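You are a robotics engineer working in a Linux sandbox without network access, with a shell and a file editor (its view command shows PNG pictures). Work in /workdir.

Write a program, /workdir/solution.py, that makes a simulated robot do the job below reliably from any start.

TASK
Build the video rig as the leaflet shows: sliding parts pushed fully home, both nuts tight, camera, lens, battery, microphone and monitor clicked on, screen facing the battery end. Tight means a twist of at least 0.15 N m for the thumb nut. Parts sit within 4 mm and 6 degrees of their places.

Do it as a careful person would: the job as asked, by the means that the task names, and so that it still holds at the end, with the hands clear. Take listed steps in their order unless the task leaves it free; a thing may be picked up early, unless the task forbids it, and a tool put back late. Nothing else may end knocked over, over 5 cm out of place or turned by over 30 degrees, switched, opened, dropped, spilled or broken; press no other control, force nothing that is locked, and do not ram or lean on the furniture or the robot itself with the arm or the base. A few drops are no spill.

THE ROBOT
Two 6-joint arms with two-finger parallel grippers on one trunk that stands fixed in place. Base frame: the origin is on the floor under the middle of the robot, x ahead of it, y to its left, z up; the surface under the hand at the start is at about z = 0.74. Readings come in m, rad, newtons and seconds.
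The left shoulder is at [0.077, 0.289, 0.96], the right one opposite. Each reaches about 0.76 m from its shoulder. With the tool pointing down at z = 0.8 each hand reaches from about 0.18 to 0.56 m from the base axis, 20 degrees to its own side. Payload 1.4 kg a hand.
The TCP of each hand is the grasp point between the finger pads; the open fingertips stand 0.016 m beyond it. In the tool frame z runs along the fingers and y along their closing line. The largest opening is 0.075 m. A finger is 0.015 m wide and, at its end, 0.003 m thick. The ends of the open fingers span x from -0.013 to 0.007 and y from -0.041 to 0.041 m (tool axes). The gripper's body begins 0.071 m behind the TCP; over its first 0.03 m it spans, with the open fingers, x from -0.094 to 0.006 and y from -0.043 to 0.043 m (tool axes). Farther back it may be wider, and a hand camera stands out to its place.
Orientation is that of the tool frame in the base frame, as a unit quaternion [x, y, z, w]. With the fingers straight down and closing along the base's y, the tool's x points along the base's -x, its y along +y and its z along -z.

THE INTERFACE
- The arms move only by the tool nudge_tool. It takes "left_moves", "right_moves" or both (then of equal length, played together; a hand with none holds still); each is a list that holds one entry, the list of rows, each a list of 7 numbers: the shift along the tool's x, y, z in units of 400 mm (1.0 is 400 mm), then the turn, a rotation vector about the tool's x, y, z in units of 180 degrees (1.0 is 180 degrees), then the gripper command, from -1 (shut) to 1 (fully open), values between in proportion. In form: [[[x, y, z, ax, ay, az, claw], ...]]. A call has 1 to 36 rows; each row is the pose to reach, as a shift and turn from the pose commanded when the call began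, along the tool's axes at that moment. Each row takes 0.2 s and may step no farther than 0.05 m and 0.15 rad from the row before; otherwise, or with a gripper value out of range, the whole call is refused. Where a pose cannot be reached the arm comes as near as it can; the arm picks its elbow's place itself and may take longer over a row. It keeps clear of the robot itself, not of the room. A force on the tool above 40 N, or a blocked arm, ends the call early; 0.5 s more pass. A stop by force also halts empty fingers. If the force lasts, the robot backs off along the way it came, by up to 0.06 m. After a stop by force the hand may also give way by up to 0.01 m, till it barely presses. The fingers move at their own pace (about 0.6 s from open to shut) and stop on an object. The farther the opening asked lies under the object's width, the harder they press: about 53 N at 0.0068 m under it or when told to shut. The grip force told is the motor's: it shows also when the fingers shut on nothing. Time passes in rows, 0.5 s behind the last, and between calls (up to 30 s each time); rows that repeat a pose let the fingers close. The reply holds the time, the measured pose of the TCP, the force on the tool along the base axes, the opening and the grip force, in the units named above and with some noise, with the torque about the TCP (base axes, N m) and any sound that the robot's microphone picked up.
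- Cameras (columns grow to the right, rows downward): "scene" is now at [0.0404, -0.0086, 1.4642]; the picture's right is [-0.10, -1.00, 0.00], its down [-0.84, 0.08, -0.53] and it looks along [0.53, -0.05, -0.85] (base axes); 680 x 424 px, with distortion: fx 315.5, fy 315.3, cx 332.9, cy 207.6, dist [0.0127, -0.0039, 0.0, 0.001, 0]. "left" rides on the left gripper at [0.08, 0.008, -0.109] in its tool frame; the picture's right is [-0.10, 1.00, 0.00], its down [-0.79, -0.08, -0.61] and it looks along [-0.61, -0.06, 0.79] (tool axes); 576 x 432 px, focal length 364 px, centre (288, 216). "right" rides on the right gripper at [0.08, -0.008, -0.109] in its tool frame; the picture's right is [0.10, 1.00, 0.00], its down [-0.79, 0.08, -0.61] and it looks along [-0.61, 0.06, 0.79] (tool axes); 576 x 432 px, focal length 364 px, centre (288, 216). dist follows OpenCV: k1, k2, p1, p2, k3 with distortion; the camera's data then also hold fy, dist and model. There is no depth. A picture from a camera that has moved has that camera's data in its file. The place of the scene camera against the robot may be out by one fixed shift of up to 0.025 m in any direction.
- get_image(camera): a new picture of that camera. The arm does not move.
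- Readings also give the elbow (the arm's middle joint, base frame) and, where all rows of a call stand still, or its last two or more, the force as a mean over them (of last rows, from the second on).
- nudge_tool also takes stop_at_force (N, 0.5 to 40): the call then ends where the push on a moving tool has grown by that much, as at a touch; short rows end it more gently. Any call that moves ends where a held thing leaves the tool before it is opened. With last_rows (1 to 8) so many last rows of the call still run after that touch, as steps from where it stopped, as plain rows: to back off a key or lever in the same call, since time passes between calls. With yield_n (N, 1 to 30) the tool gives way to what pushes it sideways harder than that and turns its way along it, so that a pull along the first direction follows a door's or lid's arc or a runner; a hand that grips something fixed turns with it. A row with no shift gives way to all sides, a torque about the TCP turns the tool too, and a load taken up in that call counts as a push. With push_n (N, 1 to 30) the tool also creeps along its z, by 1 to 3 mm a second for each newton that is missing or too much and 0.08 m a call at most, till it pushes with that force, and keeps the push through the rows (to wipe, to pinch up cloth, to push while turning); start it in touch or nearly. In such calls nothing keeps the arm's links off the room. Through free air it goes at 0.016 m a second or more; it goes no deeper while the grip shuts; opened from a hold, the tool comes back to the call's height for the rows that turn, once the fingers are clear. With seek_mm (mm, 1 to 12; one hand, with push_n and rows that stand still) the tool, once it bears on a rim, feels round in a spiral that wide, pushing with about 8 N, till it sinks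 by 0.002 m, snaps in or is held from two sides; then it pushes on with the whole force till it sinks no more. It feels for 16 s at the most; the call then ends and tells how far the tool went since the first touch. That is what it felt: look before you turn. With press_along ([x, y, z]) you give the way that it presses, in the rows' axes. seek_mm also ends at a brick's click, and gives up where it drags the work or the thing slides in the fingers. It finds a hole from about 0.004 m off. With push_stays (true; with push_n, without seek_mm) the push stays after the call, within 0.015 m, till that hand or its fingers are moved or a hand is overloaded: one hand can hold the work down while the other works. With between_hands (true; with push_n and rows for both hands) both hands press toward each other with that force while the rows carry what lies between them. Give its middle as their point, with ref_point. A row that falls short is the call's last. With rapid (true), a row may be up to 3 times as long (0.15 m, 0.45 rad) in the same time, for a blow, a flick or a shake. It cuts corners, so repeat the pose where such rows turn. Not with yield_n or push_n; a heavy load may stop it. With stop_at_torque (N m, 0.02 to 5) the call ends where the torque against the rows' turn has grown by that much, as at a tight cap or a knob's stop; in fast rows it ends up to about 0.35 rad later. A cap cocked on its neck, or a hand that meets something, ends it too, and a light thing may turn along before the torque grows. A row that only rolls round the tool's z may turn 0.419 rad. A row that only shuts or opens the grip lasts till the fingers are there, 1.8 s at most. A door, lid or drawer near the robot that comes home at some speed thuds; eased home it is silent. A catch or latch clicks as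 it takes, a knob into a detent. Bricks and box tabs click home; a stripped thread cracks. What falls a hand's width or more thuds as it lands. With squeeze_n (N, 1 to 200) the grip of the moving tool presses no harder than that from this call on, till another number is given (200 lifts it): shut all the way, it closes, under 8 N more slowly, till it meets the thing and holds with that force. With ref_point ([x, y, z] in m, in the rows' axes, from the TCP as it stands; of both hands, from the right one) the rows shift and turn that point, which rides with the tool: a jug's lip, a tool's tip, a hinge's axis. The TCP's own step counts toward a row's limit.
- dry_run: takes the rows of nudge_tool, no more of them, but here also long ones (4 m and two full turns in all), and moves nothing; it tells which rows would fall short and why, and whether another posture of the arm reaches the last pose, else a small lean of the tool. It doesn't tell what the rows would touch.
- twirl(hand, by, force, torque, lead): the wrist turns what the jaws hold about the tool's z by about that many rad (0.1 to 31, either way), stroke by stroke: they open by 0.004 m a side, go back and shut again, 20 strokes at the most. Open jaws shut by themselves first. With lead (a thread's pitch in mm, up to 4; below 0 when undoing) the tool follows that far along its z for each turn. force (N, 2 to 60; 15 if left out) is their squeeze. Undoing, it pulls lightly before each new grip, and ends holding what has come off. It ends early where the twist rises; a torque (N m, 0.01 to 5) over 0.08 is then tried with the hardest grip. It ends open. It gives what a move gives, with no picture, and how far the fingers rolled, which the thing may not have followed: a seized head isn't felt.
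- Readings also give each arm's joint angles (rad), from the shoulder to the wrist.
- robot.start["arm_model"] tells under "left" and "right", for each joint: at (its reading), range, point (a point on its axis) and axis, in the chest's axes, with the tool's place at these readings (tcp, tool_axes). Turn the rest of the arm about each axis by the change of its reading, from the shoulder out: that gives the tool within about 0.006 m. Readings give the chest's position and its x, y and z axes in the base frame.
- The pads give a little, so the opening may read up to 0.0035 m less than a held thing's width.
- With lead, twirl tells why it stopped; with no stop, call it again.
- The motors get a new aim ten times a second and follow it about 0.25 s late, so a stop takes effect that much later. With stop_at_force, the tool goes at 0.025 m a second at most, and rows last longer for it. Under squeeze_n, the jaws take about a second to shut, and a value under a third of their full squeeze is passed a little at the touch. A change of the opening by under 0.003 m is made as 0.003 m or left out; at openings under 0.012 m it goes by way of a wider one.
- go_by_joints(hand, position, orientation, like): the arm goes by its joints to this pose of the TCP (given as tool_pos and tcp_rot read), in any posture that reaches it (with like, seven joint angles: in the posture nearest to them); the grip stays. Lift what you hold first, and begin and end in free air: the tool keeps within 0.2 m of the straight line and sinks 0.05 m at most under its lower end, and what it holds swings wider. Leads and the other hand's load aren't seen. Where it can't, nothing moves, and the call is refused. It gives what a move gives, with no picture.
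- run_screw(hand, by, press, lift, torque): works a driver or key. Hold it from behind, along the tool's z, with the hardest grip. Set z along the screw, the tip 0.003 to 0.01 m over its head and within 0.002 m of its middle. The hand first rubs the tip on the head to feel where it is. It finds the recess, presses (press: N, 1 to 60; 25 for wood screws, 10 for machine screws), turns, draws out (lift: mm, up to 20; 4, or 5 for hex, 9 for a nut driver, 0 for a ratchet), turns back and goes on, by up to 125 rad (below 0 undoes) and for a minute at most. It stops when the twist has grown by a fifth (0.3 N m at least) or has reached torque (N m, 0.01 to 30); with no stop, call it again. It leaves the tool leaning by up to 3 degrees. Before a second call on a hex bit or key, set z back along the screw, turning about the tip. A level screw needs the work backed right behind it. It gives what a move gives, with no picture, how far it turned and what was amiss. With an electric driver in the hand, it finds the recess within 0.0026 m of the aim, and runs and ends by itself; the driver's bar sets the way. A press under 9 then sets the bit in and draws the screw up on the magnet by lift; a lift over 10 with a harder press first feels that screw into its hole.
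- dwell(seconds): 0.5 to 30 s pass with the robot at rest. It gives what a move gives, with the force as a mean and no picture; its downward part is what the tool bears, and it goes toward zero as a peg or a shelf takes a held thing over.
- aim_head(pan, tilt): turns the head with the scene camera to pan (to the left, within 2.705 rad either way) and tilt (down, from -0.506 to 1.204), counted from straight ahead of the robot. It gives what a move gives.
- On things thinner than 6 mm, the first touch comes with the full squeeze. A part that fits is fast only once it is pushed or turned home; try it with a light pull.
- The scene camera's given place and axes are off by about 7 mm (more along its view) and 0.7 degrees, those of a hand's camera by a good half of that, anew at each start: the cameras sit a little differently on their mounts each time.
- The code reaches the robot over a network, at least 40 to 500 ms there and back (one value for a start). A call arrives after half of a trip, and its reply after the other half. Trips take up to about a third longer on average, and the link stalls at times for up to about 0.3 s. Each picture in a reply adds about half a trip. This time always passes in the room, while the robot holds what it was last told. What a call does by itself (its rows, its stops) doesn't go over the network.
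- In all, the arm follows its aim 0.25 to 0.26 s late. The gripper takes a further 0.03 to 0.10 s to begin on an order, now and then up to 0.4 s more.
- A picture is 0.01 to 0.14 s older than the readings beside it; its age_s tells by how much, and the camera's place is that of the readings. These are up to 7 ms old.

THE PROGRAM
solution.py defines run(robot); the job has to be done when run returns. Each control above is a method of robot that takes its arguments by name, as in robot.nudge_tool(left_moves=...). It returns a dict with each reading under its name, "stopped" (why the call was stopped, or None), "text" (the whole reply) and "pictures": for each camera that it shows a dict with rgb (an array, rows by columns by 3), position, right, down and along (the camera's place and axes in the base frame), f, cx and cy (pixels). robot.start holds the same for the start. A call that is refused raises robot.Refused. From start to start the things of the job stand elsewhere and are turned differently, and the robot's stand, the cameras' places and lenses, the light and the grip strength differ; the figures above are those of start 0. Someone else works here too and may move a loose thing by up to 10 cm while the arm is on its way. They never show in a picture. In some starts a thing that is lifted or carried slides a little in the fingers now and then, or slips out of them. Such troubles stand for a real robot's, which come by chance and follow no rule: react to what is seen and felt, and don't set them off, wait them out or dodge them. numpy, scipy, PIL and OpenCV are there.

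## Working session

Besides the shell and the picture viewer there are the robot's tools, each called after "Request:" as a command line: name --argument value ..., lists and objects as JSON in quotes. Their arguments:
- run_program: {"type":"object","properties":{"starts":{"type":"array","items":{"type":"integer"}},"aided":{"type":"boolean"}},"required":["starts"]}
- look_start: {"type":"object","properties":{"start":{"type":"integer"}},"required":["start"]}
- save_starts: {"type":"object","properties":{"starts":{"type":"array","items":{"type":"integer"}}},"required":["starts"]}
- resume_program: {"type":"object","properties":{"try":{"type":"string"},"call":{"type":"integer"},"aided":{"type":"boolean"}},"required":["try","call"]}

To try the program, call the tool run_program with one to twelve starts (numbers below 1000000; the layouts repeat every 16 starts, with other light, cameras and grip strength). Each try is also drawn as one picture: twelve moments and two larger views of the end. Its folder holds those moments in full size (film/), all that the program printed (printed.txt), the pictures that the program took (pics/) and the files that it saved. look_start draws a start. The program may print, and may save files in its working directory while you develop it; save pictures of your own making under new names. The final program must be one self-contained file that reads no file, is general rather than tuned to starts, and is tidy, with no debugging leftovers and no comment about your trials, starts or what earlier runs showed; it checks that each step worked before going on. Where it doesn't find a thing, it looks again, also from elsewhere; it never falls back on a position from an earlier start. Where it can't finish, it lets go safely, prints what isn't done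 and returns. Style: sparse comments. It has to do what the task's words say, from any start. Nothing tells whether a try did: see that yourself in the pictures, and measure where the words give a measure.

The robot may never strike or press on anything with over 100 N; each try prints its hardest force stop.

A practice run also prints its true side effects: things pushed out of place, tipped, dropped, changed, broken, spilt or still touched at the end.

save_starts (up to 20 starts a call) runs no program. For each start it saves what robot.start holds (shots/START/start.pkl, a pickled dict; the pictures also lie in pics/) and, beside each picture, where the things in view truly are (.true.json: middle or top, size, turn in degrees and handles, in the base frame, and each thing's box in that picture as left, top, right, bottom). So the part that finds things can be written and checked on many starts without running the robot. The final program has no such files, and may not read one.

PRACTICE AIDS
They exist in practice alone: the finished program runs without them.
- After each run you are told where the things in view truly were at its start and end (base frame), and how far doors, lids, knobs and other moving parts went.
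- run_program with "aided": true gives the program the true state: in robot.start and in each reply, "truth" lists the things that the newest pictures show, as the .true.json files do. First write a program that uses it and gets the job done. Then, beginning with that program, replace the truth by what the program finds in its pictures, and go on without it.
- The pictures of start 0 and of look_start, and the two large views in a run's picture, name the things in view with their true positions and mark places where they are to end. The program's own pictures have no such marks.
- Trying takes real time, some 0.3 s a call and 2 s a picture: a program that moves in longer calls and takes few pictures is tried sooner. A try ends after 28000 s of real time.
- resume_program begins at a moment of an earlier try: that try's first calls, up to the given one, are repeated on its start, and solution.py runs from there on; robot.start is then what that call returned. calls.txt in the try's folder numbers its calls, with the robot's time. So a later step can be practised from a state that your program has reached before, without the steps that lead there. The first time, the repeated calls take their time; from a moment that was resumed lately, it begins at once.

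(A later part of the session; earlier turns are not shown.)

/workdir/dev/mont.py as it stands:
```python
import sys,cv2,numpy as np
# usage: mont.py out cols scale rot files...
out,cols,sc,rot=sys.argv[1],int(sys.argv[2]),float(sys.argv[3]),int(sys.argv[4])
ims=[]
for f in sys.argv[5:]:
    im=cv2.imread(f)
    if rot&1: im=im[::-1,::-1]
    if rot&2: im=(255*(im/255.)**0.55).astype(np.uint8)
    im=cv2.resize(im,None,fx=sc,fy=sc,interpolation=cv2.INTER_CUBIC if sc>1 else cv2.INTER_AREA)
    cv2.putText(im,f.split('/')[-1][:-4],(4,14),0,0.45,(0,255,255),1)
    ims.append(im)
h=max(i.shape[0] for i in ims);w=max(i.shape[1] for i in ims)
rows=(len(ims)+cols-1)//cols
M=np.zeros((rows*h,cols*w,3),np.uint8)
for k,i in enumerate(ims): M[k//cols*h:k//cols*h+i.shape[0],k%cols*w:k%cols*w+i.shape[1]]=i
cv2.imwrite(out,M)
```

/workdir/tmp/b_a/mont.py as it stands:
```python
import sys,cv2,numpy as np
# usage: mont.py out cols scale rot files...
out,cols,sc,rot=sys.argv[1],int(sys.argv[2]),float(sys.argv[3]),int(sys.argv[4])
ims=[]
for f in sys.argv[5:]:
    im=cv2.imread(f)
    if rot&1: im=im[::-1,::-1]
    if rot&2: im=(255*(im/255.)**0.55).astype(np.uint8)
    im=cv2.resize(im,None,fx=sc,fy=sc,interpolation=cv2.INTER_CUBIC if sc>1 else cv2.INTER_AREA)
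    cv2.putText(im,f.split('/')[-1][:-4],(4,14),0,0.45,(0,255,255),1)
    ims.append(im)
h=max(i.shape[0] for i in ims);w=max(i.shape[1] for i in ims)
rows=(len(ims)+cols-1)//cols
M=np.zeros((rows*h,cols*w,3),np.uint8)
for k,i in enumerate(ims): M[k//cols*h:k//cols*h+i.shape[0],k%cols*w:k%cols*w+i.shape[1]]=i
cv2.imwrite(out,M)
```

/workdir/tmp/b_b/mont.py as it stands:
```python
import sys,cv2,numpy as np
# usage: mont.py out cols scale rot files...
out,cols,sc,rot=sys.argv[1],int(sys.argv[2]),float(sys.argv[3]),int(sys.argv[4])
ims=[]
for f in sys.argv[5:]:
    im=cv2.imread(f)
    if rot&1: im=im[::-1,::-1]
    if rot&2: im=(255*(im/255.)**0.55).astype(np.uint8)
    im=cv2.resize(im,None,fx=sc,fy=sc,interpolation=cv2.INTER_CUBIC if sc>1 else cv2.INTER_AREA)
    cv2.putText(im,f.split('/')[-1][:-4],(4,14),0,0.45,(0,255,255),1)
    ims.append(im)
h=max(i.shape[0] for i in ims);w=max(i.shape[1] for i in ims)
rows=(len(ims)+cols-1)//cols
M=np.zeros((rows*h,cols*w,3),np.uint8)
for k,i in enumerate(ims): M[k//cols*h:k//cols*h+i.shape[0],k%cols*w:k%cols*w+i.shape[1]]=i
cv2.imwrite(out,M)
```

```bash
cd /workdir/dev; cat shapes.py models.py space.py; cat replay.py t3.py
```

```text
import numpy as np
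from kin import *

CLASSES = ('table', 'dark', 'light', 'red', 'orange', 'yellow', 'wood', 'blue', 'screen', 'other', 'unseen')
# Each paint's colour when lit from above, and the classes that its pixels may fall in.
COLOURS = {
    'table': ((150, 185, 150), 'table'), 'black': ((66, 68, 66), 'dark'), 'dark': ((95, 98, 95), 'dark'),
    'grey': ((115, 118, 115), 'dark'), 'hole': ((25, 27, 25), 'dark'), 'glass': ((55, 80, 80), 'dark'),
    'steel': ((170, 178, 172), 'dark light'), 'white': ((245, 250, 246), 'light'),
    'brass': ((215, 195, 75), 'yellow wood orange'), 'yellow': ((250, 238, 78), 'yellow'),
    'red': ((225, 68, 50), 'red'), 'dark red': ((100, 20, 14), 'red orange dark'),
    'orange': ((255, 162, 88), 'orange'), 'blue': ((85, 135, 205), 'blue'), 'wood': ((212, 188, 128), 'wood'),
    'screen': ((145, 192, 215), 'screen light'), 'tint': ((80, 95, 75), 'dark wood other'),
    'silver': ((235, 240, 236), 'light dark'), 'open': ((200, 240, 200), ' '.join(CLASSES))}
PAINT = list(COLOURS)
RGB = np.array([COLOURS[c][0] for c in PAINT], float)
AGREES = np.array([[k in COLOURS[c][1].split() for k in CLASSES] for c in PAINT], np.float32)
# Seen from low down, the white metal mirrors the dark room.
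AGREES[:, -1] = AGREES[PAINT.index('white'), CLASSES.index('dark')] = 0.6


def box(x, y, z, colour, round=0.0):
    return dict(span=np.array([x, y, z], float).T / 1000, axis=-1, colour=colour, round=round / 1000, flat=0)


def cyl(axis, along, centre, dia, colour, round=0.0):
    spans = [(c - dia / 2, c + dia / 2) for c in centre]
    spans.insert(axis, along)
    return dict(box(*spans, colour, round), axis=axis)


def decal(axis, level, facing, centre, size, colour):
    along = sorted((level, level + 0.1 * facing))
    if np.isscalar(size):
        return dict(cyl(axis, along, centre, size, colour), flat=facing * (axis + 1))
    spans = [(c - s / 2, c + s / 2) for c, s in zip(centre, size)]
    spans.insert(axis, along)
    return dict(box(*spans, colour), flat=facing * (axis + 1))


def pm(a):
    return -a, a


def rod_holes(x, facing, z, colour='hole'):
    return [decal(0, x, facing, (y, z), 15.5, colour) for y in (-30, 30)]


def at(solids, x=0, y=0, z=0):
    return [dict(s, span=s['span'] + np.array([x, y, z]) / 1000) for s in solids]
from shapes import *

SHAPES = {
    'base': [box(pm(82.5), pm(65), (0, 13.5), 'dark', 3), box((-77.5, 63.5), pm(43), (13.5, 46), 'black'),
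             cyl(2, (46, 53.5), (-57.5, 0), 5.8, 'steel', 0.8), cyl(2, (46, 53.5), (-7.5, 0), 5.8, 'steel', 0.8),
             box((37.7, 48.3), pm(14.3), (46, 58), 'brass', 1.5), *rod_holes(-77.5, -1, 31.1)],
    'rod': [cyl(0, pm(100), (0, 0), 15, 'steel', 1)],
    'focus': [box(pm(12.4), pm(43), (-13, 13.4), 'red'), box(pm(12.2), (-56.4, -43.7), (-2, 42), 'red'),
              cyl(1, (-59.6, -56.4), (0, 22.2), 46, 'white'), cyl(1, (-72, -59.6), (0, 22.2), 35, 'black', 1.5),
              cyl(0, pm(4), (-37.3, 44.3), 24.5, 'black'),
              *rod_holes(-12.4, -1, 0, 'dark red'), *rod_holes(12.4, 1, 0, 'dark red')],
    'matte': [box(pm(16), pm(43), (-13, 16.5), 'black'), box((-24, 4), pm(52), (16.5, 96), 'dark'),
              box((4, 16), pm(48), (16.5, 96), 'dark'), decal(2, 96, 1, (8.6, 0), (9, 82.5), 'hole'),
              decal(0, 16, 1, (0, 55), 38.5, 'open'), decal(0, -24, -1, (0, 56.2), (99, 75), 'black'),
              *rod_holes(-16, -1, 0), *rod_holes(16, 1, 0)],
    'filter': [box(pm(3.5), pm(40), (0, 79), 'blue'), box(pm(3.6), pm(16), (79, 101), 'blue', 1.2),
               decal(0, 3.5, 1, (0, 39.5), (64, 62), 'tint'), decal(0, -3.5, -1, (0, 39.5), (64, 62), 'tint')],
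    'plate': [box((-48, 86), pm(22), (0, 8.7), 'white'), box((-86, -48), pm(22), (0, 8.7), 'yellow'),
              box((-78, -58), pm(4.1), (8.7, 17.5), 'yellow', 1), box((62, 74), pm(6), (8.7, 17.5), 'black', 1),
              decal(2, 8.7, 1, (-25, 0), 7.3, 'hole'), decal(2, 8.7, 1, (25, 0), 7.3, 'hole')],
    'camera': [box(pm(45), pm(29), (0, 9.6), 'black'), box(pm(45), pm(29), (9.6, 70), 'grey', 3),
               cyl(2, (70, 87.5), (-25, 0), 5.7, 'steel', 0.5), cyl(2, (70, 87.5), (25, 0), 5.7, 'steel', 0.5),
               decal(0, -45, -1, (0, 40), 50, 'silver'), decal(0, -45.1, -1, (0, 40), 22.5, 'grey'),
               decal(2, 0, -1, (-25, 0), 6.6, 'hole'), decal(2, 0, -1, (25, 0), 6.6, 'hole')],
    'lens': [cyl(0, (-73, -68), (0, 0), 47.5, 'black'), cyl(0, (-68, -64.5), (0, 0), 48, 'white'),
             cyl(0, (-64.5, 0), (0, 0), 48.4, 'black', 3), cyl(0, (0, 10), (0, 0), 21.5, 'steel', 1),
             decal(0, -73, -1, (0, 0), 40, 'glass')],
    'battery': [box(pm(16), pm(28), (0, 60), 'orange', 2.5), decal(1, 28, 1, (0, 41.4), (19.5, 23.3), 'black'),
                decal(1, -28, -1, (0, 41.4), (19.5, 23.3), 'black'), decal(2, 0, -1, (0, 0), (11, 29), 'dark red')],
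    'nut': [cyl(2, (5, 16), (0, 0), 22, 'red'), cyl(2, (0, 5), (0, 0), 14, 'dark red'),
            decal(2, 16, 1, (0, 0), 6.1, 'hole')],
    'mic': [box(pm(15), pm(15), (0, 14), 'dark', 1.5), box(pm(8), pm(5.5), (14, 28), 'dark'),
            cyl(0, (-3.2, 42.3), (0, 36.3), 19.8, 'steel'), cyl(0, (-60.7, -3.2), (0, 36.3), 28.8, 'yellow', 3),
            decal(2, 0, -1, (0, 0), (20.7, 8.7), 'hole')],
    'monitor': [box(pm(15), pm(15), (0, 14), 'dark', 1.5), box(pm(8), pm(42), (14, 68), 'dark', 1.5),
                decal(0, 8, 1, (0, 41), (76, 46), 'screen'), decal(2, 0, -1, (0, 0), (12.6, 12.6), 'hole')],
    'rod rest': [box(pm(60), pm(45), (0, 11.6), 'wood'),
                 *(box((x - 6, x + 6), (y - 2, y + 2), (11.6, 16.6), 'wood') for x in pm(45) for y in pm(15) + pm(35))],
    'lens rest': [box(pm(30), pm(30), (0, 4), 'wood'), box(pm(30), (17, 23), (4, 13), 'wood'),
                  box(pm(30), (-23, -17), (4, 13), 'wood')],
    'filter rest': [box(pm(25), pm(35), (0, 4.3), 'wood'), box((4.3, 14), pm(35), (4.3, 29.7), 'wood'),
                    box((-14, -4.3), pm(35), (4.3, 29.7), 'wood')],
}
# What lies on each rest to begin with, and where on it, in mm.
CRADLED = {'rod rest': [('rod', (0, 25, 19.1)), ('rod', (0, -25, 19.1))], 'lens rest': [('lens', (35.5, 0, 30))],
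           'filter rest': [('filter', (0, 0, 4.4))]}
for rest, parts in CRADLED.items():
    SHAPES['full ' + rest] = sum((at(SHAPES[name], *place) for name, place in parts), SHAPES[rest])
import functools
from hand import *

# Sections of a finger in mm: z, back edge, front edge, thickness.
FINGER = np.array([(16, -3, 0, 3), (8, -10.5, 7.7, 3.3), (0, -18, 7.7, 4), (-15, -31, 7.7, 6.5), (-34, -50, 8, 14),
                   (-48, -94, 8, 20), (-66, -94, 8.5, 24)])
STAND = Model([box((-50, 150), pm(440), (780, 842), 'grey'), box((-50, 75), pm(65), (842, 1400), 'black')], 0.05)


@functools.cache
def hand_shape(side, opening):
    """Balls (x, y, z, radius) over the hand's surface, for an opening in mm."""
    balls = []
    for z in (16, 12, 8, 3, -3, -9, -15, -24, -34, -41, -48, -57, -66):
        back, front, thick = (np.interp(-z, -FINGER[:, 0], FINGER[:, k]) for k in (1, 2, 3))
        for x in np.linspace(back, front, int((front - back) / (5 if z > -20 else 14)) + 2):
            balls += [(x, s * (opening / 2 + t), z, 0) for s in (1, -1) for t in (0, thick)]
    balls += [(x, y, -80, 13) for x in np.linspace(-81, -5, 5) for y in np.linspace(-32, 32, 5)]
    balls += [(-44, 0, z, 33) for z in (-110, -135, -160, -185)] + [(x, 0, -122, 14) for x in (0, 20, 40, 60)]
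    balls += [(x, 6 * SIDE[side] + y, z, 14) for x, z in ((78, -131), (96, -115), (92, -135), (82, -114))
              for y in (-12, 12)]
    return np.array(balls) / 1000


def link_balls(side, q):
    """Balls over the forearm, the wrist and the motor that stands out from it."""
    _, p, axes = chain(side, q)
    t = np.linspace(0, 1, 7)[:, None]
    centres = [p[2] + t * (p[3] - p[2]), p[3] + t[3::3] * (p[4] - p[3]), p[4] + t[3:] * 0.085 * SIDE[side] * axes[4]]
    return np.column_stack([np.vstack(centres), [0.042] * 9 + [0.035] * 4])


def placed(M, balls):
    return np.column_stack([apply(M, balls[:, :3]), balls[:, 3]])


def skin_balls(model, M):
    return np.column_stack([apply(M, model.skin), np.zeros(len(model.skin))])


def stand_distance(balls):
    """To the robot's own slab, shoulders and pole, with the margin that it keeps from them."""
    x, y, z, r = balls.T
    slab = np.array([x - 0.165, np.abs(y) - 0.46, z - 0.857])
    slab = np.linalg.norm(np.maximum(slab, 0), axis=0) + np.minimum(slab.max(0), 0)
    shoulders = np.maximum(np.hypot(x - 0.06, np.abs(y) - 0.3) - np.where(z > 0.92, 0.057, 0.037), z - 1.01)
    return (np.minimum(np.minimum(slab, shoulders), np.maximum(x - 0.09, np.abs(y) - 0.08)) - r).min()


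def leaflet_distance(balls, foot):
    x, y, z = ((balls[:, :3] - foot[:3, 3]) @ foot[:3, :3]).T
    return (np.maximum(np.maximum(0.4 * z - 0.92 * x, np.abs(y) - 0.23), z - 0.3) - balls[:, 3]).min()


def arm_distance(balls, others):
    others = others[others[:, 3] > 0]
    return (np.linalg.norm(balls[:, None, :3] - others[:, :3], axis=2) - balls[:, 3:] - others[:, 3]).min() - 0.015


def table_distance(balls):
    return (balls[:, 2] - balls[:, 3]).min() - TABLE


def body_distance(balls, bodies, enough=0.03):
    for model, M in bodies:
        p = (balls[:, :3] - M[:3, 3]) @ M[:3, :3]
        near = (np.abs(p - model.centre) - model.size / 2).max(1) - balls[:, 3] < enough
        if near.any():
            enough = min(enough, (model.distance(p[near]) - balls[near, 3]).min())
    return enough
# replays the survey of recorded runs: python replay.py 049_start112 ...
import sys; sys.path.insert(0,'/workdir/dev')
from job import *
from sdata import Fake,errors,pickle,glob,time
from pic import pics
from PIL import Image
import json,kin; kin.LOG.append(open('/dev/null','w')); cv2.setNumThreads(1)
TR=pickle.load(open('/workdir/dev/truths16.pkl','rb'))
def load(f):
    p=json.load(open(f[:-4]+'.json')); p['rgb']=np.array(Image.open(f).convert('RGB')); return p
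class S(Builder):
    def shot(s,arm,f,width=0.0):
        p=load(f); return p,ik_all(arm.side,picture_pose(p)@inv(s.m0[arm.side])),width
    def sweep(s,arm,poses):
        fs,s.files=s.files[:len(poses)],s.files[len(poses):]
        if len(fs)<len(poses) or any(arm.side not in f for f in fs): raise Trouble('no more')
        s.n+=1; return [s.shot(arm,f,0.075*(i==0 and s.n<3)) for i,f in enumerate(fs)]
    def find(s,t,views,last=None):
        ok=super().find(t,views,last); s.views=views
        s.sup[t.name]=round(float(sum(m.shown*(m.quality-.28) for m in s.matches(views,t))),2) if ok else -1
        return ok
def world(run):
    n=int(run.split('start')[1]); w=S(Fake(pickle.load(open(f'/workdir/shots/{n}/start.pkl','rb'))))
    w.files,w.n,w.sup,w.m0=list(pics(run).values()),0,{},{a.side:a.mount for a in w.arms}; return w,n
if __name__=='__main__':
  for run in sys.argv[1:]:
    t0=time.time(); w,n=world(run)
    try: w.survey()
    except Trouble as e: print(e,end=' ')
    E=[e for e in errors(w,TR[n%16]).replace('s :','sR:').replace('d r:','dR:').split() if '/' not in e or int(e.split(':')[1].split('/')[0])>13 or int(e.split('/')[1])>8]
    print(n,n%16,'sweeps',w.n,round(time.time()-t0),*E,{k:v for k,v in w.sup.items() if v<0.6},flush=True)
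import sys; sys.path.insert(0,'/workdir/dev')
import harness,droptest,kin,glob,re,time
from job import *
from pic import pics
kin.LOG[:]=[open('/dev/null','w')]
for run,ck,k,lo,hi in (('053_start88','04camera',4,515,569),('053_start83','04camera',4,630,637),('053_start83','04camera',4,637,644),('053_start83','04camera',4,651,693),('053_start89','05lens',5,503,546)):
    w=harness.load(droptest.D,None,f'/workdir/runs/{run}/ck_{ck}.pkl'); P=pics(run); w.step=STEPS[k]; t=w.all(w.step.name)[0]
    v=[harness.picview(w,P[c]) for c in P if lo<c<hi]
    w.lay(t,w.base.M@w.step.at(-0.012)); sp=t.carrier; t.carrier=None; f=w.find(t,v,sp); t.carrier=t.carrier or sp
    ok=w.find_perch(t,v,sp); leg=w.plan(t,w.step,outline(lanes(w.site,STEPS[k:])))
    print(f,ok,t.centre*1000,t.M[2,:3],leg.cost,leg.arm and (leg.thing.name,leg.arm.side,leg.grasp.width,(t.M@leg.grasp.G)[:3,2]))
```

```bash
cd /workdir/runs; ls 055_start122 | head; ls 055_start122/film; tail -5 055_start122/calls.txt | cut -c1-300
```

```text
calls.txt
film
film.png
pics
printed.txt
solution.py
00_0s.png
01_63s.png
02_152s.png
03_299s.png
04_456s.png
05_702s.png
06_971s.png
07_1198s.png
08_1481s.png
09_2031s.png
10_2497s.png
11_3038s.png
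1170 3019.3 s get_image
1171 3024.9 s nudge_tool
1172 3025.1 s get_image
1173 3034.1 s nudge_tool
1174 3037.9 s nudge_tool
```

```bash
cd /workdir/dev; export OMP_NUM_THREADS=1; python mont.py /workdir/tmp/m.png 3 1 1 $(ls ../runs/055_start122/pics/*.png | sort -t/ -k5 -n | tail -3) $(ls ../runs/055_start123/pics/*.png | sort -t/ -k5 -n | tail -3) $(ls ../runs/055_start126/pics/*.png | sort -t/ -k5 -n | tail -3); sed -n 1,140p world.py
```

```text
from arm import *
from detect import *

PLAIN = ('base', 'full rod rest', 'full filter rest', 'plate', 'focus', 'battery', 'mic')
KINDS = PLAIN + ('camera', 'full lens rest', 'matte', 'monitor', 'nut', 'nut')
# Turns about a part's middle that leave it looking much the same.
TWINS = {'camera': [rz(PI)], 'battery': [rx(PI), rx(QUARTER), rx(-QUARTER)], 'matte': [rz(PI)], 'lens': [rz(PI)]}


def yaw_of(M):
    return np.arctan2(M[1, 0] - M[0, 1], M[0, 0] + M[1, 1])


def turned(model, M, R):
    return M @ pose(R, model.centre - R @ model.centre)


def doubt(view, model, M, slide, spin, shift=0.0025, turn=0.012):
    """Covariance of a pose in a view: the camera's own, and the thing's sliding and spinning on the table."""
    A, up = adjoint(inv(M)), M[:3, :3].T @ view.up
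    spinning = np.r_[np.cross(model.centre, up), up]
    cov = A @ spread(shift, turn) @ A.T + spin ** 2 * np.outer(spinning, spinning)
    cov[:3, :3] += slide ** 2 * (np.eye(3) - np.outer(up, up))
    return cov


def wobble(model, slide, turn):
    """Covariance of a pose that may shift and turn any way about the thing's middle."""
    A = adjoint(shift(*model.centre))
    return A @ spread(slide, turn) @ A.T


class Match(Fit):
    """A fit, with how much of the thing shows and how well edges and colours agree."""

    def __init__(self, view, model, M, cov, others=(), wide=True):
        super().__init__(view, model, M, cov, others, wide)
        self.view = view
        self.shown, self.colours, surroundings = agreement(view, model, self.M, others)
        self.quality = self.score * self.colours * (0.5 + 0.5 * surroundings)

    @property
    def place(self):
        return self.view.pose @ self.M


def support(matches):
    return sum(m.shown * (m.quality - 0.28) for m in matches)


class Spot:
    """Where a thing lies on the table, with its sightings there."""

    def __init__(self, model, M, stance):
        self.P = self.first = on_table(*apply(M, model.centre)[:2], yaw_of(M @ inv(stance)))
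        self.stance, self.sightings = stance, []

    @property
    def M(self):
        return self.P @ self.stance

    def add(self, match):
        view, A = match.view, adjoint(inv(match.M))
        K = np.linalg.inv(np.eye(6) + match.info @ A @ spread(0.0015, 0.008) @ A.T)
        self.sightings.append((view.arm, view.read, view.arm.mount @ match.M, K @ match.info, K @ match.pull))


class Perch:
    """Where a thing has come to rest aslant, or on other things."""

    def __init__(self, M):
        self.M = M

    def add(self, match):
        self.M = match.place


def adjust(arms, spots, rounds=2, tolerance=3.0):
    """Fits the arms' joint errors and the spots to all sightings."""
    spots = [s for s in spots if s.sightings]
    firmness = np.r_[np.tile(1 / ERROR_SPREAD ** 2, 2), np.tile([400, 400, 50], len(spots))]
    for _ in range(rounds):
        H, g = np.diag(firmness), np.zeros(len(firmness))
        for arm, k in zip(arms, (slice(0, 12), slice(12, 24))):
            g[k] = H[k, k] @ (USUAL_ERRORS - arm.errors) - arm.tip_firmness @ arm.errors
            H[k, k] += arm.tip_firmness
        for i, spot in enumerate(spots):
            B = adjoint(inv(spot.stance))[:, [0, 1, 5]]
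            g[26 + 3 * i] = firmness[26] * yaw_of(inv(spot.P) @ spot.first)
            for arm, read, seen, W, pull in spot.sightings:
                M = arm.at(read + arm.error_at(read)) @ seen
                J = arm.sensitivity(read, M[:3, 3])
                A, off = np.hstack([-(M[:3, :3].T @ J.reshape(2, 3, 12)).reshape(6, 12), B]), twist_between(M, spot.M)
                k = np.r_[12 * arms.index(arm) + np.arange(12), 24 + 3 * i + np.arange(3)]
                weight = 1 / (1 + off @ W @ off / tolerance ** 2)
                H[np.ix_(k, k)] += weight * A.T @ W @ A
                g[k] += weight * A.T @ (pull - W @ off)
        step = np.linalg.solve(H, g)
        for arm, change in zip(arms, step[:24].reshape(2, 12)):
            arm.errors = arm.errors + change
        for spot, (x, y, yaw) in zip(spots, step[24:].reshape(-1, 3)):
            spot.P = spot.P @ pose(rz(yaw), (x, y, 0))


class Thing:
    """A part or a rest. It rides on a carrier: a spot, a hand or the base."""

    def __init__(self, name):
        self.name, self.model, self.carrier, self.offset = name, MODELS[name], None, np.eye(4)
        self.failed, self.visited = [], []
        self.astray = self.elusive = self.trusted = self.stuck = self.fast = False

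    def ride(self, carrier, offset=np.eye(4)):
        self.carrier, self.offset, self.astray = carrier, offset, False

    @property
    def known(self):
        return self.carrier.known if isinstance(self.carrier, Thing) else self.carrier is not None

    @property
    def M(self):
        return self.carrier.M @ self.offset

    @property
    def centre(self):
        return apply(self.M, self.model.centre)

    @property
    def lying(self):
        return isinstance(self.carrier, (Spot, Perch))

    @property
    def loose(self):
        return self.lying and self.name != 'base'

    @property
    def portable(self):
        cradled = self.name in ('rod', 'filter') and self.centre[2] > TABLE + 0.015
        return self.loose and self.name not in CRADLED and not cradled and not self.stuck
```

View /workdir/tmp/m.png

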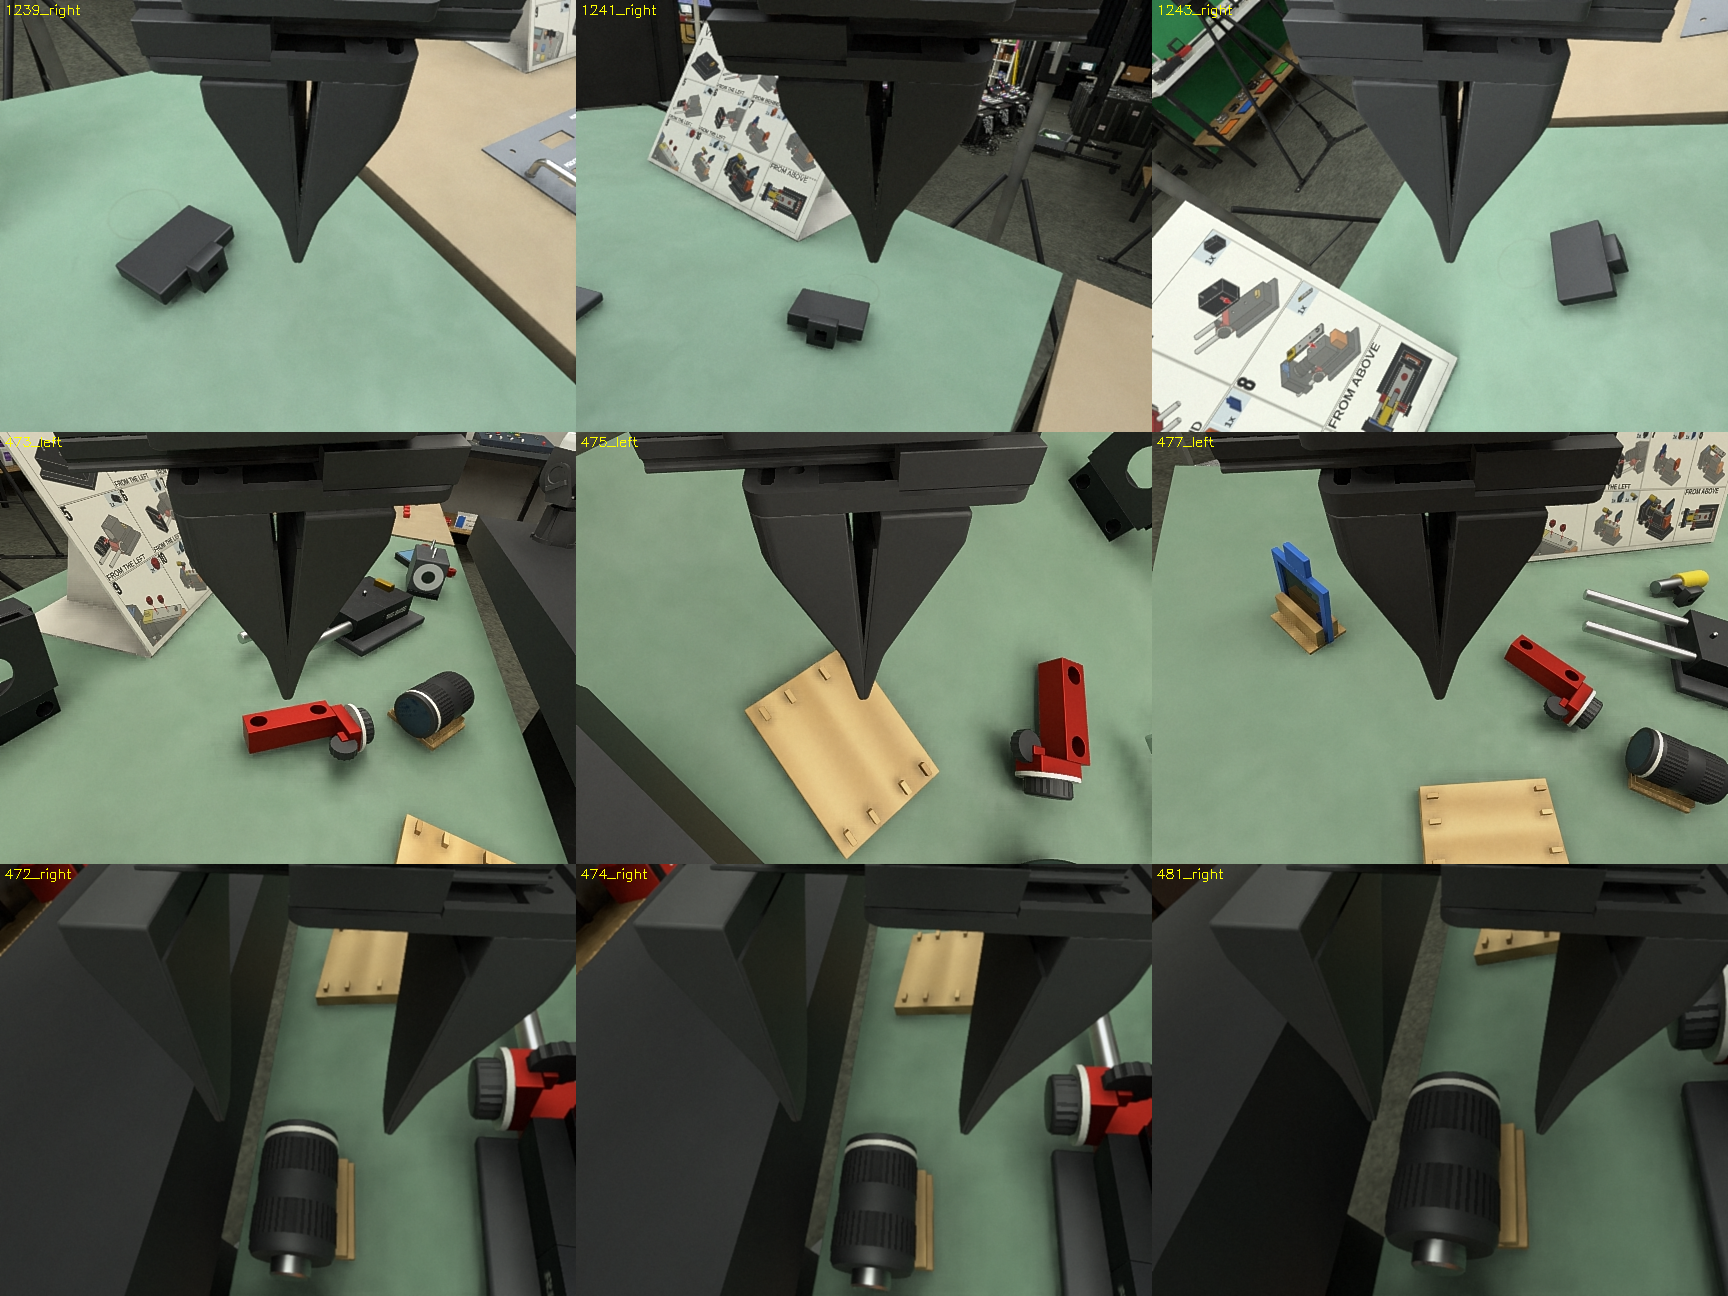

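```bash
cd /workdir/dev; sed -n 140,351p world.py; grep -n "STANCES\|FALLEN" *.py | grep -v "^world\|^plan.py" | head -20
```

```text
@functools.lru_cache(400)
def candidates(view, name, fallen=False):
    model, found = MODELS[name], []
    for _, k, P in rough_poses(view, name, range(len(STANCES[name] if fallen else USUAL[name]))):
        M = inv(view.pose) @ P @ STANCES[name][k]
        found.append(Match(view, model, M, doubt(view, model, M, 0.003, 0.14, 0.006, 0.035)))
        found[-1].stance = STANCES[name][k]
    return [m for m in found if m.shown > 0.4 and m.quality > 0.2]


class World:
    """What is known of the things and of the arms' errors."""

    def __init__(self, robot):
        self.robot, self.arms, self.done = robot, [Arm(robot, side) for side in SIDE], {}
        self.things, self.spots, self.table, self.leaflet = [], [], np.zeros((1, 3)), on_table(0.55, 0.05, 0)

    def all(self, name):
        return [t for t in self.things if t.name == name]

    @property
    def base(self):
        return self.all('base')[0]

    def bodies(self, *without, view=None):
        frame = inv(view.pose) if view else np.eye(4)
        bodies = [(t.model, frame @ t.M) for t in self.things if t not in without and t.known]
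        return bodies + [(STAND, frame)] * bool(view)

    def lay(self, thing, M, stance=None):
        if isinstance(thing.carrier, Perch):
            return thing.ride(Perch(M))
        if stance is None:
            stance = max(STANCES[thing.name], key=lambda S: M[2, :3] @ S[2, :3] - abs(M[2, 3] - TABLE - S[2, 3]))
        self.spots.append(Spot(thing.model, M, stance))
        thing.ride(self.spots[-1])

    def match(self, view, thing, slide=0.002, spin=0.03, M=None):
        M = inv(view.pose) @ (thing.M if M is None else M)
        cov = doubt(view, thing.model, M, slide, spin)
        if isinstance(thing.carrier, Perch):
            cov += wobble(thing.model, slide, spin)
        return Match(view, thing.model, M, cov, self.bodies(thing, view=view))

    def matches(self, views, thing, M=None):
        centre = apply(thing.M if M is None else M, thing.model.centre)
        found = []
        for view in views:
            c = apply(inv(view.pose), centre)
            if 0.03 < c[2] < 0.7 and view.inside(view.project(c), -0.5 * thing.model.radius * view.f / c[2]):
                found.append(self.match(view, thing, 0.003, 0.05, M))
        return [m for m in found if m.shown > 0.25]

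    def gone(self, thing, views):
        """Whether these views show that a thing is no longer in its place."""
        looks = [agreement(v, thing.model, inv(v.pose) @ thing.M, self.bodies(thing, view=v))[:2] + (v,) for v in views
                 if 0.08 < apply(inv(v.pose), thing.centre)[2] < 0.55]
        looks = [(colours, view) for shown, colours, view in looks if shown > 0.55]
        if not looks or max(colours for colours, _ in looks) > 0.6:
            return False
        matches = [self.match(view, thing, 0.006, 0.08) for _, view in looks]
        return all(m.quality < 0.22 and m.shown > 0.4 for m in matches)

    def best_twin(self, thing, matches, lead=0.0):
        """The turn of a thing that its looks speak for, if not the one assumed."""
        def vote(m, R):
            edges = colours = 0
            if thing.name in ('matte', 'battery'):
                edges = self.match(m.view, thing, 0.005, 0.08, turned(thing.model, m.place, R)).quality - m.quality
            if thing.name != 'matte':
                others = self.bodies(thing, view=m.view)
                colours = preference(m.view, thing.model, m.M, turned(thing.model, m.M, R), others)
            return edges / 5 + colours

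        votes = [(sum(vote(m, R) for m in matches), R) for R in TWINS.get(thing.name, [])]
        most, R = max(votes, key=lambda v: v[0], default=(0, None))
        return R if most > lead else None

    def slots(self, thing):
        """The free places for a thing on its rest."""
        return [M for rest in self.all(thing.name + ' rest') if rest.known for _, place in CRADLED[rest.name]
                for M in (rest.M @ pose(rz(yaw)) @ shift(*np.array(place) / 1000) for yaw in (0, PI))
                if body_distance(skin_balls(thing.model, M), self.bodies(thing, rest)) > 0.005]

    def find(self, thing, views, last=None):
        """Looks for a thing anywhere in these views, and lays it where it is found. It may have a last known spot."""
        model, bodies, guesses, best, most = thing.model, self.bodies(thing), [], None, 0.08
        for m in sorted((m for v in views for m in candidates(v, thing.name, bool(last))), key=lambda m: -m.quality):
            spot = Spot(model, m.place, m.stance)
            core = np.array([(*apply(spot.M, model.centre), 0.008), (*spot.P[:3, 3], 0.002)])
            free = body_distance(skin_balls(model, spot.M), bodies) > -0.004 and body_distance(core, bodies) > 0
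            free = free and not (last and self.margin(spot.P[:2, 3]) < -0.015)
            near = [gap(spot.P, g.P) for g in guesses if g.stance is spot.stance]
            if free and len(guesses) < 6 and not any(d < 0.02 and (a < 0.3 or thing.name == 'nut') for d, a in near):
                guesses.append(spot)
        if last:
            guesses += [last] * isinstance(last, Spot)
            guesses += [Spot(model, M, STANCES[thing.name][-1]) for M in self.slots(thing)]
        for spot in guesses:
            matches = self.matches(views, thing, spot.M)
            if support(matches) > most:
                best, most = (spot, matches), support(matches)
        if not best:
            return False
        spot, matches = best
        R = self.best_twin(thing, matches)
        self.lay(thing, spot.M if R is None else turned(model, spot.M, R))
        for m in matches if R is None else self.matches(views, thing):
            if m.quality > 0.3:
                thing.carrier.add(m)
        adjust(self.arms, self.spots)
        return True

    def refit(self, thing, views, M):
        """The pose near M, flat or not, that suits all these views."""
        cov = wobble(thing.model, 0.005, 0.15)
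        for view in views * 2:
            P = inv(view.pose) @ M
            both = cov + doubt(view, thing.model, P, 0, 0)
            match = Match(view, thing.model, P, both, self.bodies(thing, view=view))
            if match.quality > 0.25:
                share = cov @ np.linalg.inv(both)
                M = moved(M, share @ twist_between(P, match.M))
                cov = cov - share @ (both - match.cov) @ share.T + wobble(thing.model, 0.001, 0.03)
        return M

    def find_perch(self, thing, views, last):
        """Looks for a thing around its last spot in any pose. Away from the rig, a flat pose is preferred."""
        model, middle, bodies = thing.model, apply(last.M, thing.model.centre), self.bodies(thing)
        views = [v for v in views if np.linalg.norm(v.pose[:3, 3] - middle) < 0.6]
        rig = [(t.model, t.M) for t in self.things if not t.loose]
        flat = isinstance(thing.carrier, Spot) and body_distance(skin_balls(model, thing.M), rig) > 0.002
        best, most = None, 0.25 + 1.3 * max(support(self.matches(views, thing)), 0) * flat
        poses = tumbled_poses([Surprise(v, self.bodies(thing, view=v), self.margin) for v in views], model, middle)
        for M in poses + [turned(model, M, rx(PI)) for M in poses[:2]]:
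            clearest = sorted(self.matches(views, thing, M), key=lambda m: -m.shown * m.quality)[:3]
            M = self.refit(thing, [m.view for m in clearest], M)
            if thing.name in ('rod', 'lens'):
                M = turned(model, M, rx(-np.arctan2(M[2, 1], M[2, 2])))
            elif thing.name == 'nut':
                M = turned(model, M, rz(np.arctan2(-M[2, 1], -M[2, 0])))
            balls, matches = skin_balls(model, M), self.matches(views, thing, M)
            room = min(table_distance(balls), body_distance(balls, bodies))
            worth = support(matches) * (0.85 + 0.15 * max(M[2, :3] @ S[2, :3] for S in STANCES[thing.name]))
            dbg('  perch', apply(M, model.centre) * 1000, M[2, :3] * 10, round(worth, 2), round(most, 2), round(1000 * room, 1))
            if worth > most and abs(room) < 0.01:
                R = self.best_twin(thing, matches)
                best, most = shift(z=max(-room, 0)) @ (M if R is None else turned(model, M, R)), worth
        if best is not None:
            thing.ride(Perch(best))
        return best is not None

    def calibrate(self, views):
        """A first fit of the arms' errors, on the things that are hard to mistake."""
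        spots = []
        for name in PLAIN:
            found = [max(c, key=lambda m: m.quality) for c in (candidates(v, name) for v in views) if c]
            if found:
                best = max(found, key=lambda m: m.quality)
                spots.append(Spot(MODELS[name], best.place, best.stance))
                for m in found:
                    d, a = gap(m.place, best.place)
                    if m.quality > 0.35 and d < 0.12 and a < 0.5:
                        spots[-1].add(m)
        for tolerance in (20, 8, 3):
            adjust(self.arms, spots, 3, tolerance)
        self.spots += spots
        return spots

    def map_table(self, views):
        """The outline of as much of the table as has been seen, and the foot of the leaflet."""
        x, y = np.meshgrid(np.arange(0.1, 1.0, 0.01), np.arange(-0.8, 0.8, 0.01))
        points, votes = np.stack([x, y, 0 * x + TABLE], -1), 0
        for view in views:
            P = apply(inv(view.pose), points)
            seen = np.where(P[..., 2] > 0.05, view.class_at(view.project(P)), len(CLASSES) - 1)
            votes = votes + np.eye(len(CLASSES))[seen] / np.sum(P * P, -1, keepdims=True)
        green, light = (votes[..., CLASSES.index(k)] / (votes[..., :-1].sum(-1) + 1) for k in ('table', 'light'))
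        mask = cv2.morphologyEx((green > 0.23).astype(np.uint8), cv2.MORPH_OPEN, np.ones((4, 4), np.uint8))
        _, labels, stats, _ = cv2.connectedComponentsWithStats(mask)
        if len(stats) > 1:
            self.table = ConvexHull(points[labels == 1 + stats[1:, cv2.CC_STAT_AREA].argmax(), :2]).equations
        u, v = np.meshgrid(np.arange(-30, 31), np.arange(-30, 31))
        most = 0.8
        for yaw in np.radians(np.arange(-20, 21, 2)):
            behind, aside = u * np.cos(yaw) + v * np.sin(yaw), np.abs(v * np.cos(yaw) - u * np.sin(yaw))
            inside = (behind > 0) & (behind < 8) & (aside < 22)
            around = (np.abs(behind) < 4) & (aside < 26) & ~inside
            score = (cv2.filter2D(light - green, -1, inside / inside.sum())
                     + cv2.filter2D(green, -1, around / around.sum()))
            if score.max() > most:
                most, self.leaflet = score.max(), on_table(x.flat[score.argmax()], y.flat[score.argmax()], yaw)

    def margin(self, points, edges=True):
        """How far points of the table are from the leaflet and from the table's edges."""
        p = (points - self.leaflet[:2, 3]) @ self.leaflet[:2, :2]
        return np.minimum(-(points @ self.table[:, :2].T + self.table[:, 2]).max(-1) if edges else 1,
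                          np.maximum(-p[..., 0], np.abs(p[..., 1]) - 0.23))

    def take_stock(self, views):
        """Finds the things that are still unknown, and parts the rests from what lies on them."""
        for thing in [t for t in self.things if not t.carrier]:
            if self.find(thing, views) and thing.name.startswith('full '):
                rest = Thing(thing.name[5:])
                self.lay(rest, thing.M)
                self.things[self.things.index(thing)] = rest
                for name, place in CRADLED[rest.name]:
                    self.things.append(Thing(name))
                    self.lay(self.things[-1], thing.M @ shift(*np.array(place) / 1000), STANCES[name][-1])
        return all(t.carrier for t in self.things)
detect.py:20:FALLEN = {'focus': [ry(1.3), ry(-1.3)], 'matte': [ry(QUARTER), ry(-QUARTER)], 'lens': [ry(-QUARTER)],
detect.py:23:STANCES = {name: [stance(name, R) for R in USUAL[name] + FALLEN.get(name, [])] for name in SHAPES}
detect.py:25:    STANCES[name].append(shift(-MODELS[name].centre[0], 0, place[2] / 1000))
detect.py:50:    model, S, distance = MODELS[name], STANCES[name][k], 0.45
detect.py:93:        level, eye = TABLE + apply(STANCES[name][k], model.centre)[2], view.pose[:3, 3]
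dettest.py:13:                M=C@P@STANCES[name][k]; f=Fit(v,MODELS[name],M,prior(M,C@P)); ag=agreement(v,MODELS[name],f.M); n+=1
gen.py:23:            S=pose(rz(yaw))@STANCES[n][k]; c=apply(S,MODELS[n].centre); M=C@shift(*(R.uniform(*box[n])-c[:2]),0)@S
```

```bash
cd /workdir/dev; sed -n 1,45p detect.py; cat batch.sh; cat room.py; cat sdata.py; cat harness.py droptest.py
```

```text
import itertools
from space import *


def stance(name, R=np.eye(3)):
    """The pose of a part that lies turned by R, with its middle over the origin and the table at z = 0."""
    model = MODELS[name]
    return pose(R, -np.r_[(R @ model.centre)[:2], (model.skin @ R[2]).min()])


def on_table(x, y, yaw):
    return pose(rz(yaw), (x, y, TABLE))


QUARTER = PI / 2
# The ways in which each thing can lie: the usual ones, and those after a fall.
USUAL = {name: [np.eye(3)] for name in SHAPES}
USUAL.update(camera=[np.eye(3), rx(QUARTER), rx(-QUARTER)], battery=[np.eye(3), ry(QUARTER)],
             mic=[np.eye(3), rx(1.6), rx(-1.6)], monitor=[np.eye(3), ry(-1.69)], filter=[ry(QUARTER)])
FALLEN = {'focus': [ry(1.3), ry(-1.3)], 'matte': [ry(QUARTER), ry(-QUARTER)], 'lens': [ry(-QUARTER)],
          'camera': [ry(QUARTER), ry(-QUARTER)], 'battery': [ry(-QUARTER), rx(QUARTER), rx(-QUARTER), rx(PI)],
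          'monitor': [rx(QUARTER), rx(-QUARTER), ry(1.69)], 'nut': [rx(PI), ry(QUARTER)], 'mic': [ry(-0.506)]}
STANCES = {name: [stance(name, R) for R in USUAL[name] + FALLEN.get(name, [])] for name in SHAPES}
for (name, place), *_ in CRADLED.values():
    STANCES[name].append(shift(-MODELS[name].centre[0], 0, place[2] / 1000))
ANCHOR = {'focus': 'red', 'nut': 'red', 'battery': 'orange', 'plate': 'light', 'mic': 'yellow', 'rod': 'light',
          'monitor': 'dark', 'filter': 'blue', 'full filter rest': 'blue', 'full rod rest': 'wood',
          'rod rest': 'wood', 'lens rest': 'wood', 'filter rest': 'wood'}
CELLS, SHIFTS, YAWS = 28, 9, 24
WAYS = np.array([rz(2.4 * k) @ ry(np.arccos(z)) @ Z for k, z in enumerate(np.linspace(-0.995, 0.995, 200))])


def billboard(n, cell):
    u = (np.arange(n) - (n - 1) / 2) * cell
    return np.stack([*np.meshgrid(u, u), np.ones((n, n))], -1)


def facing(direction):
    right = unit(np.cross(direction, Z) + 1e-9 * Y)
    return np.column_stack([right, np.cross(unit(direction), right), unit(direction)])


def rim(mask):
    return (cv2.dilate(mask.astype(np.uint8), np.ones((5, 5), np.uint8)[1:-1, 1:-1]) > 0) & ~mask

# batch.sh TAG numbers.. : sitetest on 2 cores in a copy of dev
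export OMP_NUM_THREADS=1 OPENBLAS_NUM_THREADS=1; T=$1; shift; D=/workdir/tmp/b_$T; rm -rf $D; mkdir $D; cp /workdir/dev/*.py $D; cd $D; sed -i "s#sys.path.insert(0,'/workdir/dev')#pass#" *.py
echo $@ | xargs -n 4 -P 2 sh -c 'python sitetest.py "$@" > out_$1.txt 2>&1' _ ; cat out_*.txt > all.txt
# trace make_room offline: python room.py out.png N
from why2 import *
kin.LOG[:]=[sys.stdout]
class U(T):
    def carry_out(s,leg,finish=None): print('   move',leg.thing.name,round(leg.cost,1),(leg.thing.centre*1000).round(),(apply(leg.place,leg.thing.model.centre)*1000).round()); super().carry_out(leg)
w=truth_world(int(sys.argv[2]),U); w.rate_sites(); ims=[draw(w,'start')]
for _ in range(30):
    st=[t.name for t in w.things if t.stuck]
    if w.make_room(): break
    if st!=[t.name for t in w.things if t.stuck]:
        print('STUCK',[t.name for t in w.things if t.stuck]); ims.append(draw(w,'stuck'))
        for t in w.things:
            if t.stuck and t.name not in st: why(w,t,w.step_for(t))
ims.append(draw(w,'end'))
while len(ims)%2: ims.append(0*ims[0])
cv2.imwrite(sys.argv[1],np.vstack([np.hstack(ims[i:i+2]) for i in range(0,len(ims),2)]))
import sys; sys.path.insert(0,'/workdir/dev')
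from world import *
from data import NAMES,true_pose,draw,sheet
import pickle,glob,time
class Fake:
    def __init__(s,start): s.start=start
def survey(s,cls=World):
    st,log=pickle.load(open(glob.glob(f'/workdir/runs/01[345]_start{s}/log.pkl')[0],'rb'))
    w=cls(Fake(st)); V=[]
    for a in w.arms:
        side=a.side; L=[l for l in log if l['side']==side]
        a.mount=find_mount(side,[(View(st['pictures'][side]),0.075)]+[(View(l['pic']),l['width']) for l in L[:2]],a.mount)
        V+=[HandView(a,l['pic'],l['read'],l['width']) for l in L[:-1]]
    T={}
    for l in log:
        for t in l['truth']:
            if t['name'] in NAMES: T[t['name'],tuple(np.round(t['centre'],2))]=t
    return w,V,[true_pose(t) for t in T.values()]
def errors(w,T):
    out=[]
    for t in w.things:
        if not t.carrier: out.append(t.name+':MISSING'); continue
        c=[(np.linalg.norm(t.centre-apply(M,t.model.centre)),M) for n,M in T if n==t.name]
        if not c: out.append(t.name+':?'); continue
        d,M=min(c,key=lambda c:c[0]); a=gap(M,t.M)[1]
        if t.name in('rod','filter','battery') or 'rest' in t.name: a=min(a,gap(M@pose(rz(PI)),t.M)[1])
        if t.name=='nut': a=0
        out.append(f"{t.name[:5]}:{d*1000:.0f}/{np.degrees(a):.0f}")
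    return ' '.join(out)
if __name__=='__main__':
  for s in map(int,sys.argv[1:]):
    w,V,T=survey(s); t0=time.time()
    first=w.calibrate(V); w.things=[Thing(n) for n in KINDS]; w.take_stock(V)
    w.spots=[p for p in w.spots if p not in first]; adjust(w.arms,w.spots,3); w.map_table(V)
    print(s,round(time.time()-t0),errors(w,T)); print('   edge',round(min(w.from_edge(t.centre) for t in w.things if t.carrier),3),w.from_edge(np.array([[0.2,0],[0.4,-0.5],[0.4,0.6]])).round(2))
import sys,os,pickle,time,glob,traceback; sys.path.insert(0,'/workdir/dev')
import numpy as np
np.set_printoptions(precision=1,suppress=True,linewidth=170)
T0=time.time(); CAP=7800
class Proxy:
    def __init__(s,robot,n=0): s.r,s.start,s.n,s.truth,s.log=robot,robot.start,n,[],[]
    def __getattr__(s,k):
        f=getattr(s.r,k)
        if k=='Refused': return f
        def g(**kw):
            if time.time()-T0>CAP: raise RuntimeError('time cap')
            r=f(**kw); s.n+=1
            if r.get('truth'):
                s.truth=r['truth']
                with open('truth.pkl','ab') as f_: pickle.dump((s.n,r['truth']),f_)
            return r
        return g
def save(w,tag):
    r=w.robot; keep=[(a.robot,a.blocks,a.reply) for a in w.arms]; w.robot=None
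    for a in w.arms: a.robot,a.blocks,a.reply=None,{},None
    import copyreg,vision
    names={id(m):k for k,m in vision.MODELS.items()}
    class P(pickle.Pickler):
        def persistent_id(s,o): return names.get(id(o)) if isinstance(o,vision.Model) else str(sys.modules['grasps'].STEPS.index(o)) if type(o).__name__=='Step' else None
    P(open(f'ck_{tag}.pkl','wb')).dump((w.__dict__,r.n)); sys.modules['kin'].dbg(f'[ck {tag} call {r.n}]')
    w.robot=r
    for a,k in zip(w.arms,keep): a.robot,a.blocks,a.reply=k
def load(cls,robot,path):
    import vision
    class U(pickle.Unpickler):
        def persistent_load(s,k): return sys.modules['grasps'].STEPS[int(k)] if k.isdigit() else vision.MODELS[k]
    d,n=U(open(glob.glob(path)[0],'rb')).load(); w=cls.__new__(cls); w.__dict__=d; w.robot=robot and Proxy(robot,n)
    for a in w.arms: a.robot=w.robot
    if robot:
        import kin,cv2; cv2.setNumThreads(1); kin.LOG.append(open('log.txt','w')); overlays()
        for a in w.arms: a.note(robot.start)
    return w
def overlays():
    import kin,data,cv2
    n=[0]
    def f(view,bodies):
        bodies=[b for b in bodies if np.linalg.norm(b[1][:3,3])<0.4]
        cv2.imwrite(f'ov{n[0]:03d}.jpg',data.draw(view,bodies)[::-1,::-1]); kin.dbg(f'    [ov{n[0]}]'); n[0]+=1
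    kin.SHOTS.append(f)
def picview(w,path,width=0.0):
    import json,cv2,data,explore,kin,arm as A
    side='left' if 'left' in os.path.basename(path) else 'right'
    p=json.load(open(path[:-3]+'json')); p['rgb']=cv2.imread(path)[...,::-1]
    return A.HandView(w.arms[side=='right'],p,kin.ik_all(side,data.campose(p)@kin.inv(explore.CAM[side])),width)
def begin(cls,robot):
    import kin,cv2; cv2.setNumThreads(1); kin.LOG.append(open('log.txt','w')); overlays()
    return cls(Proxy(robot)),int(os.getcwd().split('start')[-1])
def marks(cls):
    t0=time.time()
    def mark(w,tag):
        save(w,f'{len(w.done):02d}{tag}'); return f'DONE {tag} real {time.time()-t0:.0f} cpu {time.process_time():.0f} mem {__import__("resource").getrusage(0).ru_maxrss>>10} sim {max(a.reply["clock"] for a in w.arms):.0f}'
    cls.mark=mark
def go(cls,robot,path=None):
    import job,kin
    marks(cls)
    w=load(cls,robot,path) if path else begin(cls,robot)[0]
    kin.STAMP.append(lambda: w.robot.n if w.robot else 0)
    try:
        try: w.build() if not path else w.carry_on()
        except (job.Trouble,robot.Refused) as e: kin.dbg('STOPPED',e); print('Stopped',e)
        w.withdraw()
    except Exception: kin.dbg('CRASH',traceback.format_exc()); print('CRASH'); save(w,'crash')
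import sys,os,time; sys.path.insert(0,'/workdir/dev')
import harness,job,kin
from job import *
PLANS={88:{4:(0,0,0)},89:{5:(0,0,0)},84:{4:(-20,0,40)}}
class D(Builder):
    def advance(s):
        d=PLANS[int(os.getcwd().split('start')[-1])]
        r=super().advance()
        if r and not d: raise Hopeless('test over')
        return r
    def bring(s,arm,step):
        B=super().bring(arm,step)
        d=PLANS[int(os.getcwd().split('start')[-1])].pop(STEPS.index(step),None)
        if d is not None:
            arm.slide(shift(z=d[2]/1000+1e-4)@arm.goal)
            arm.slide(shift(*B[:3,:3]@np.array([d[0],d[1],0.1])/1000)@arm.goal)
            arm.grip(min(FULL,arm.width+0.02)); arm.send([arm.aim]*4)
            arm.slide(arm.eased(shift(z=0.06)@arm.goal)); arm.grip(0)
            raise Trouble('INJECTED DROP')
        return B
```

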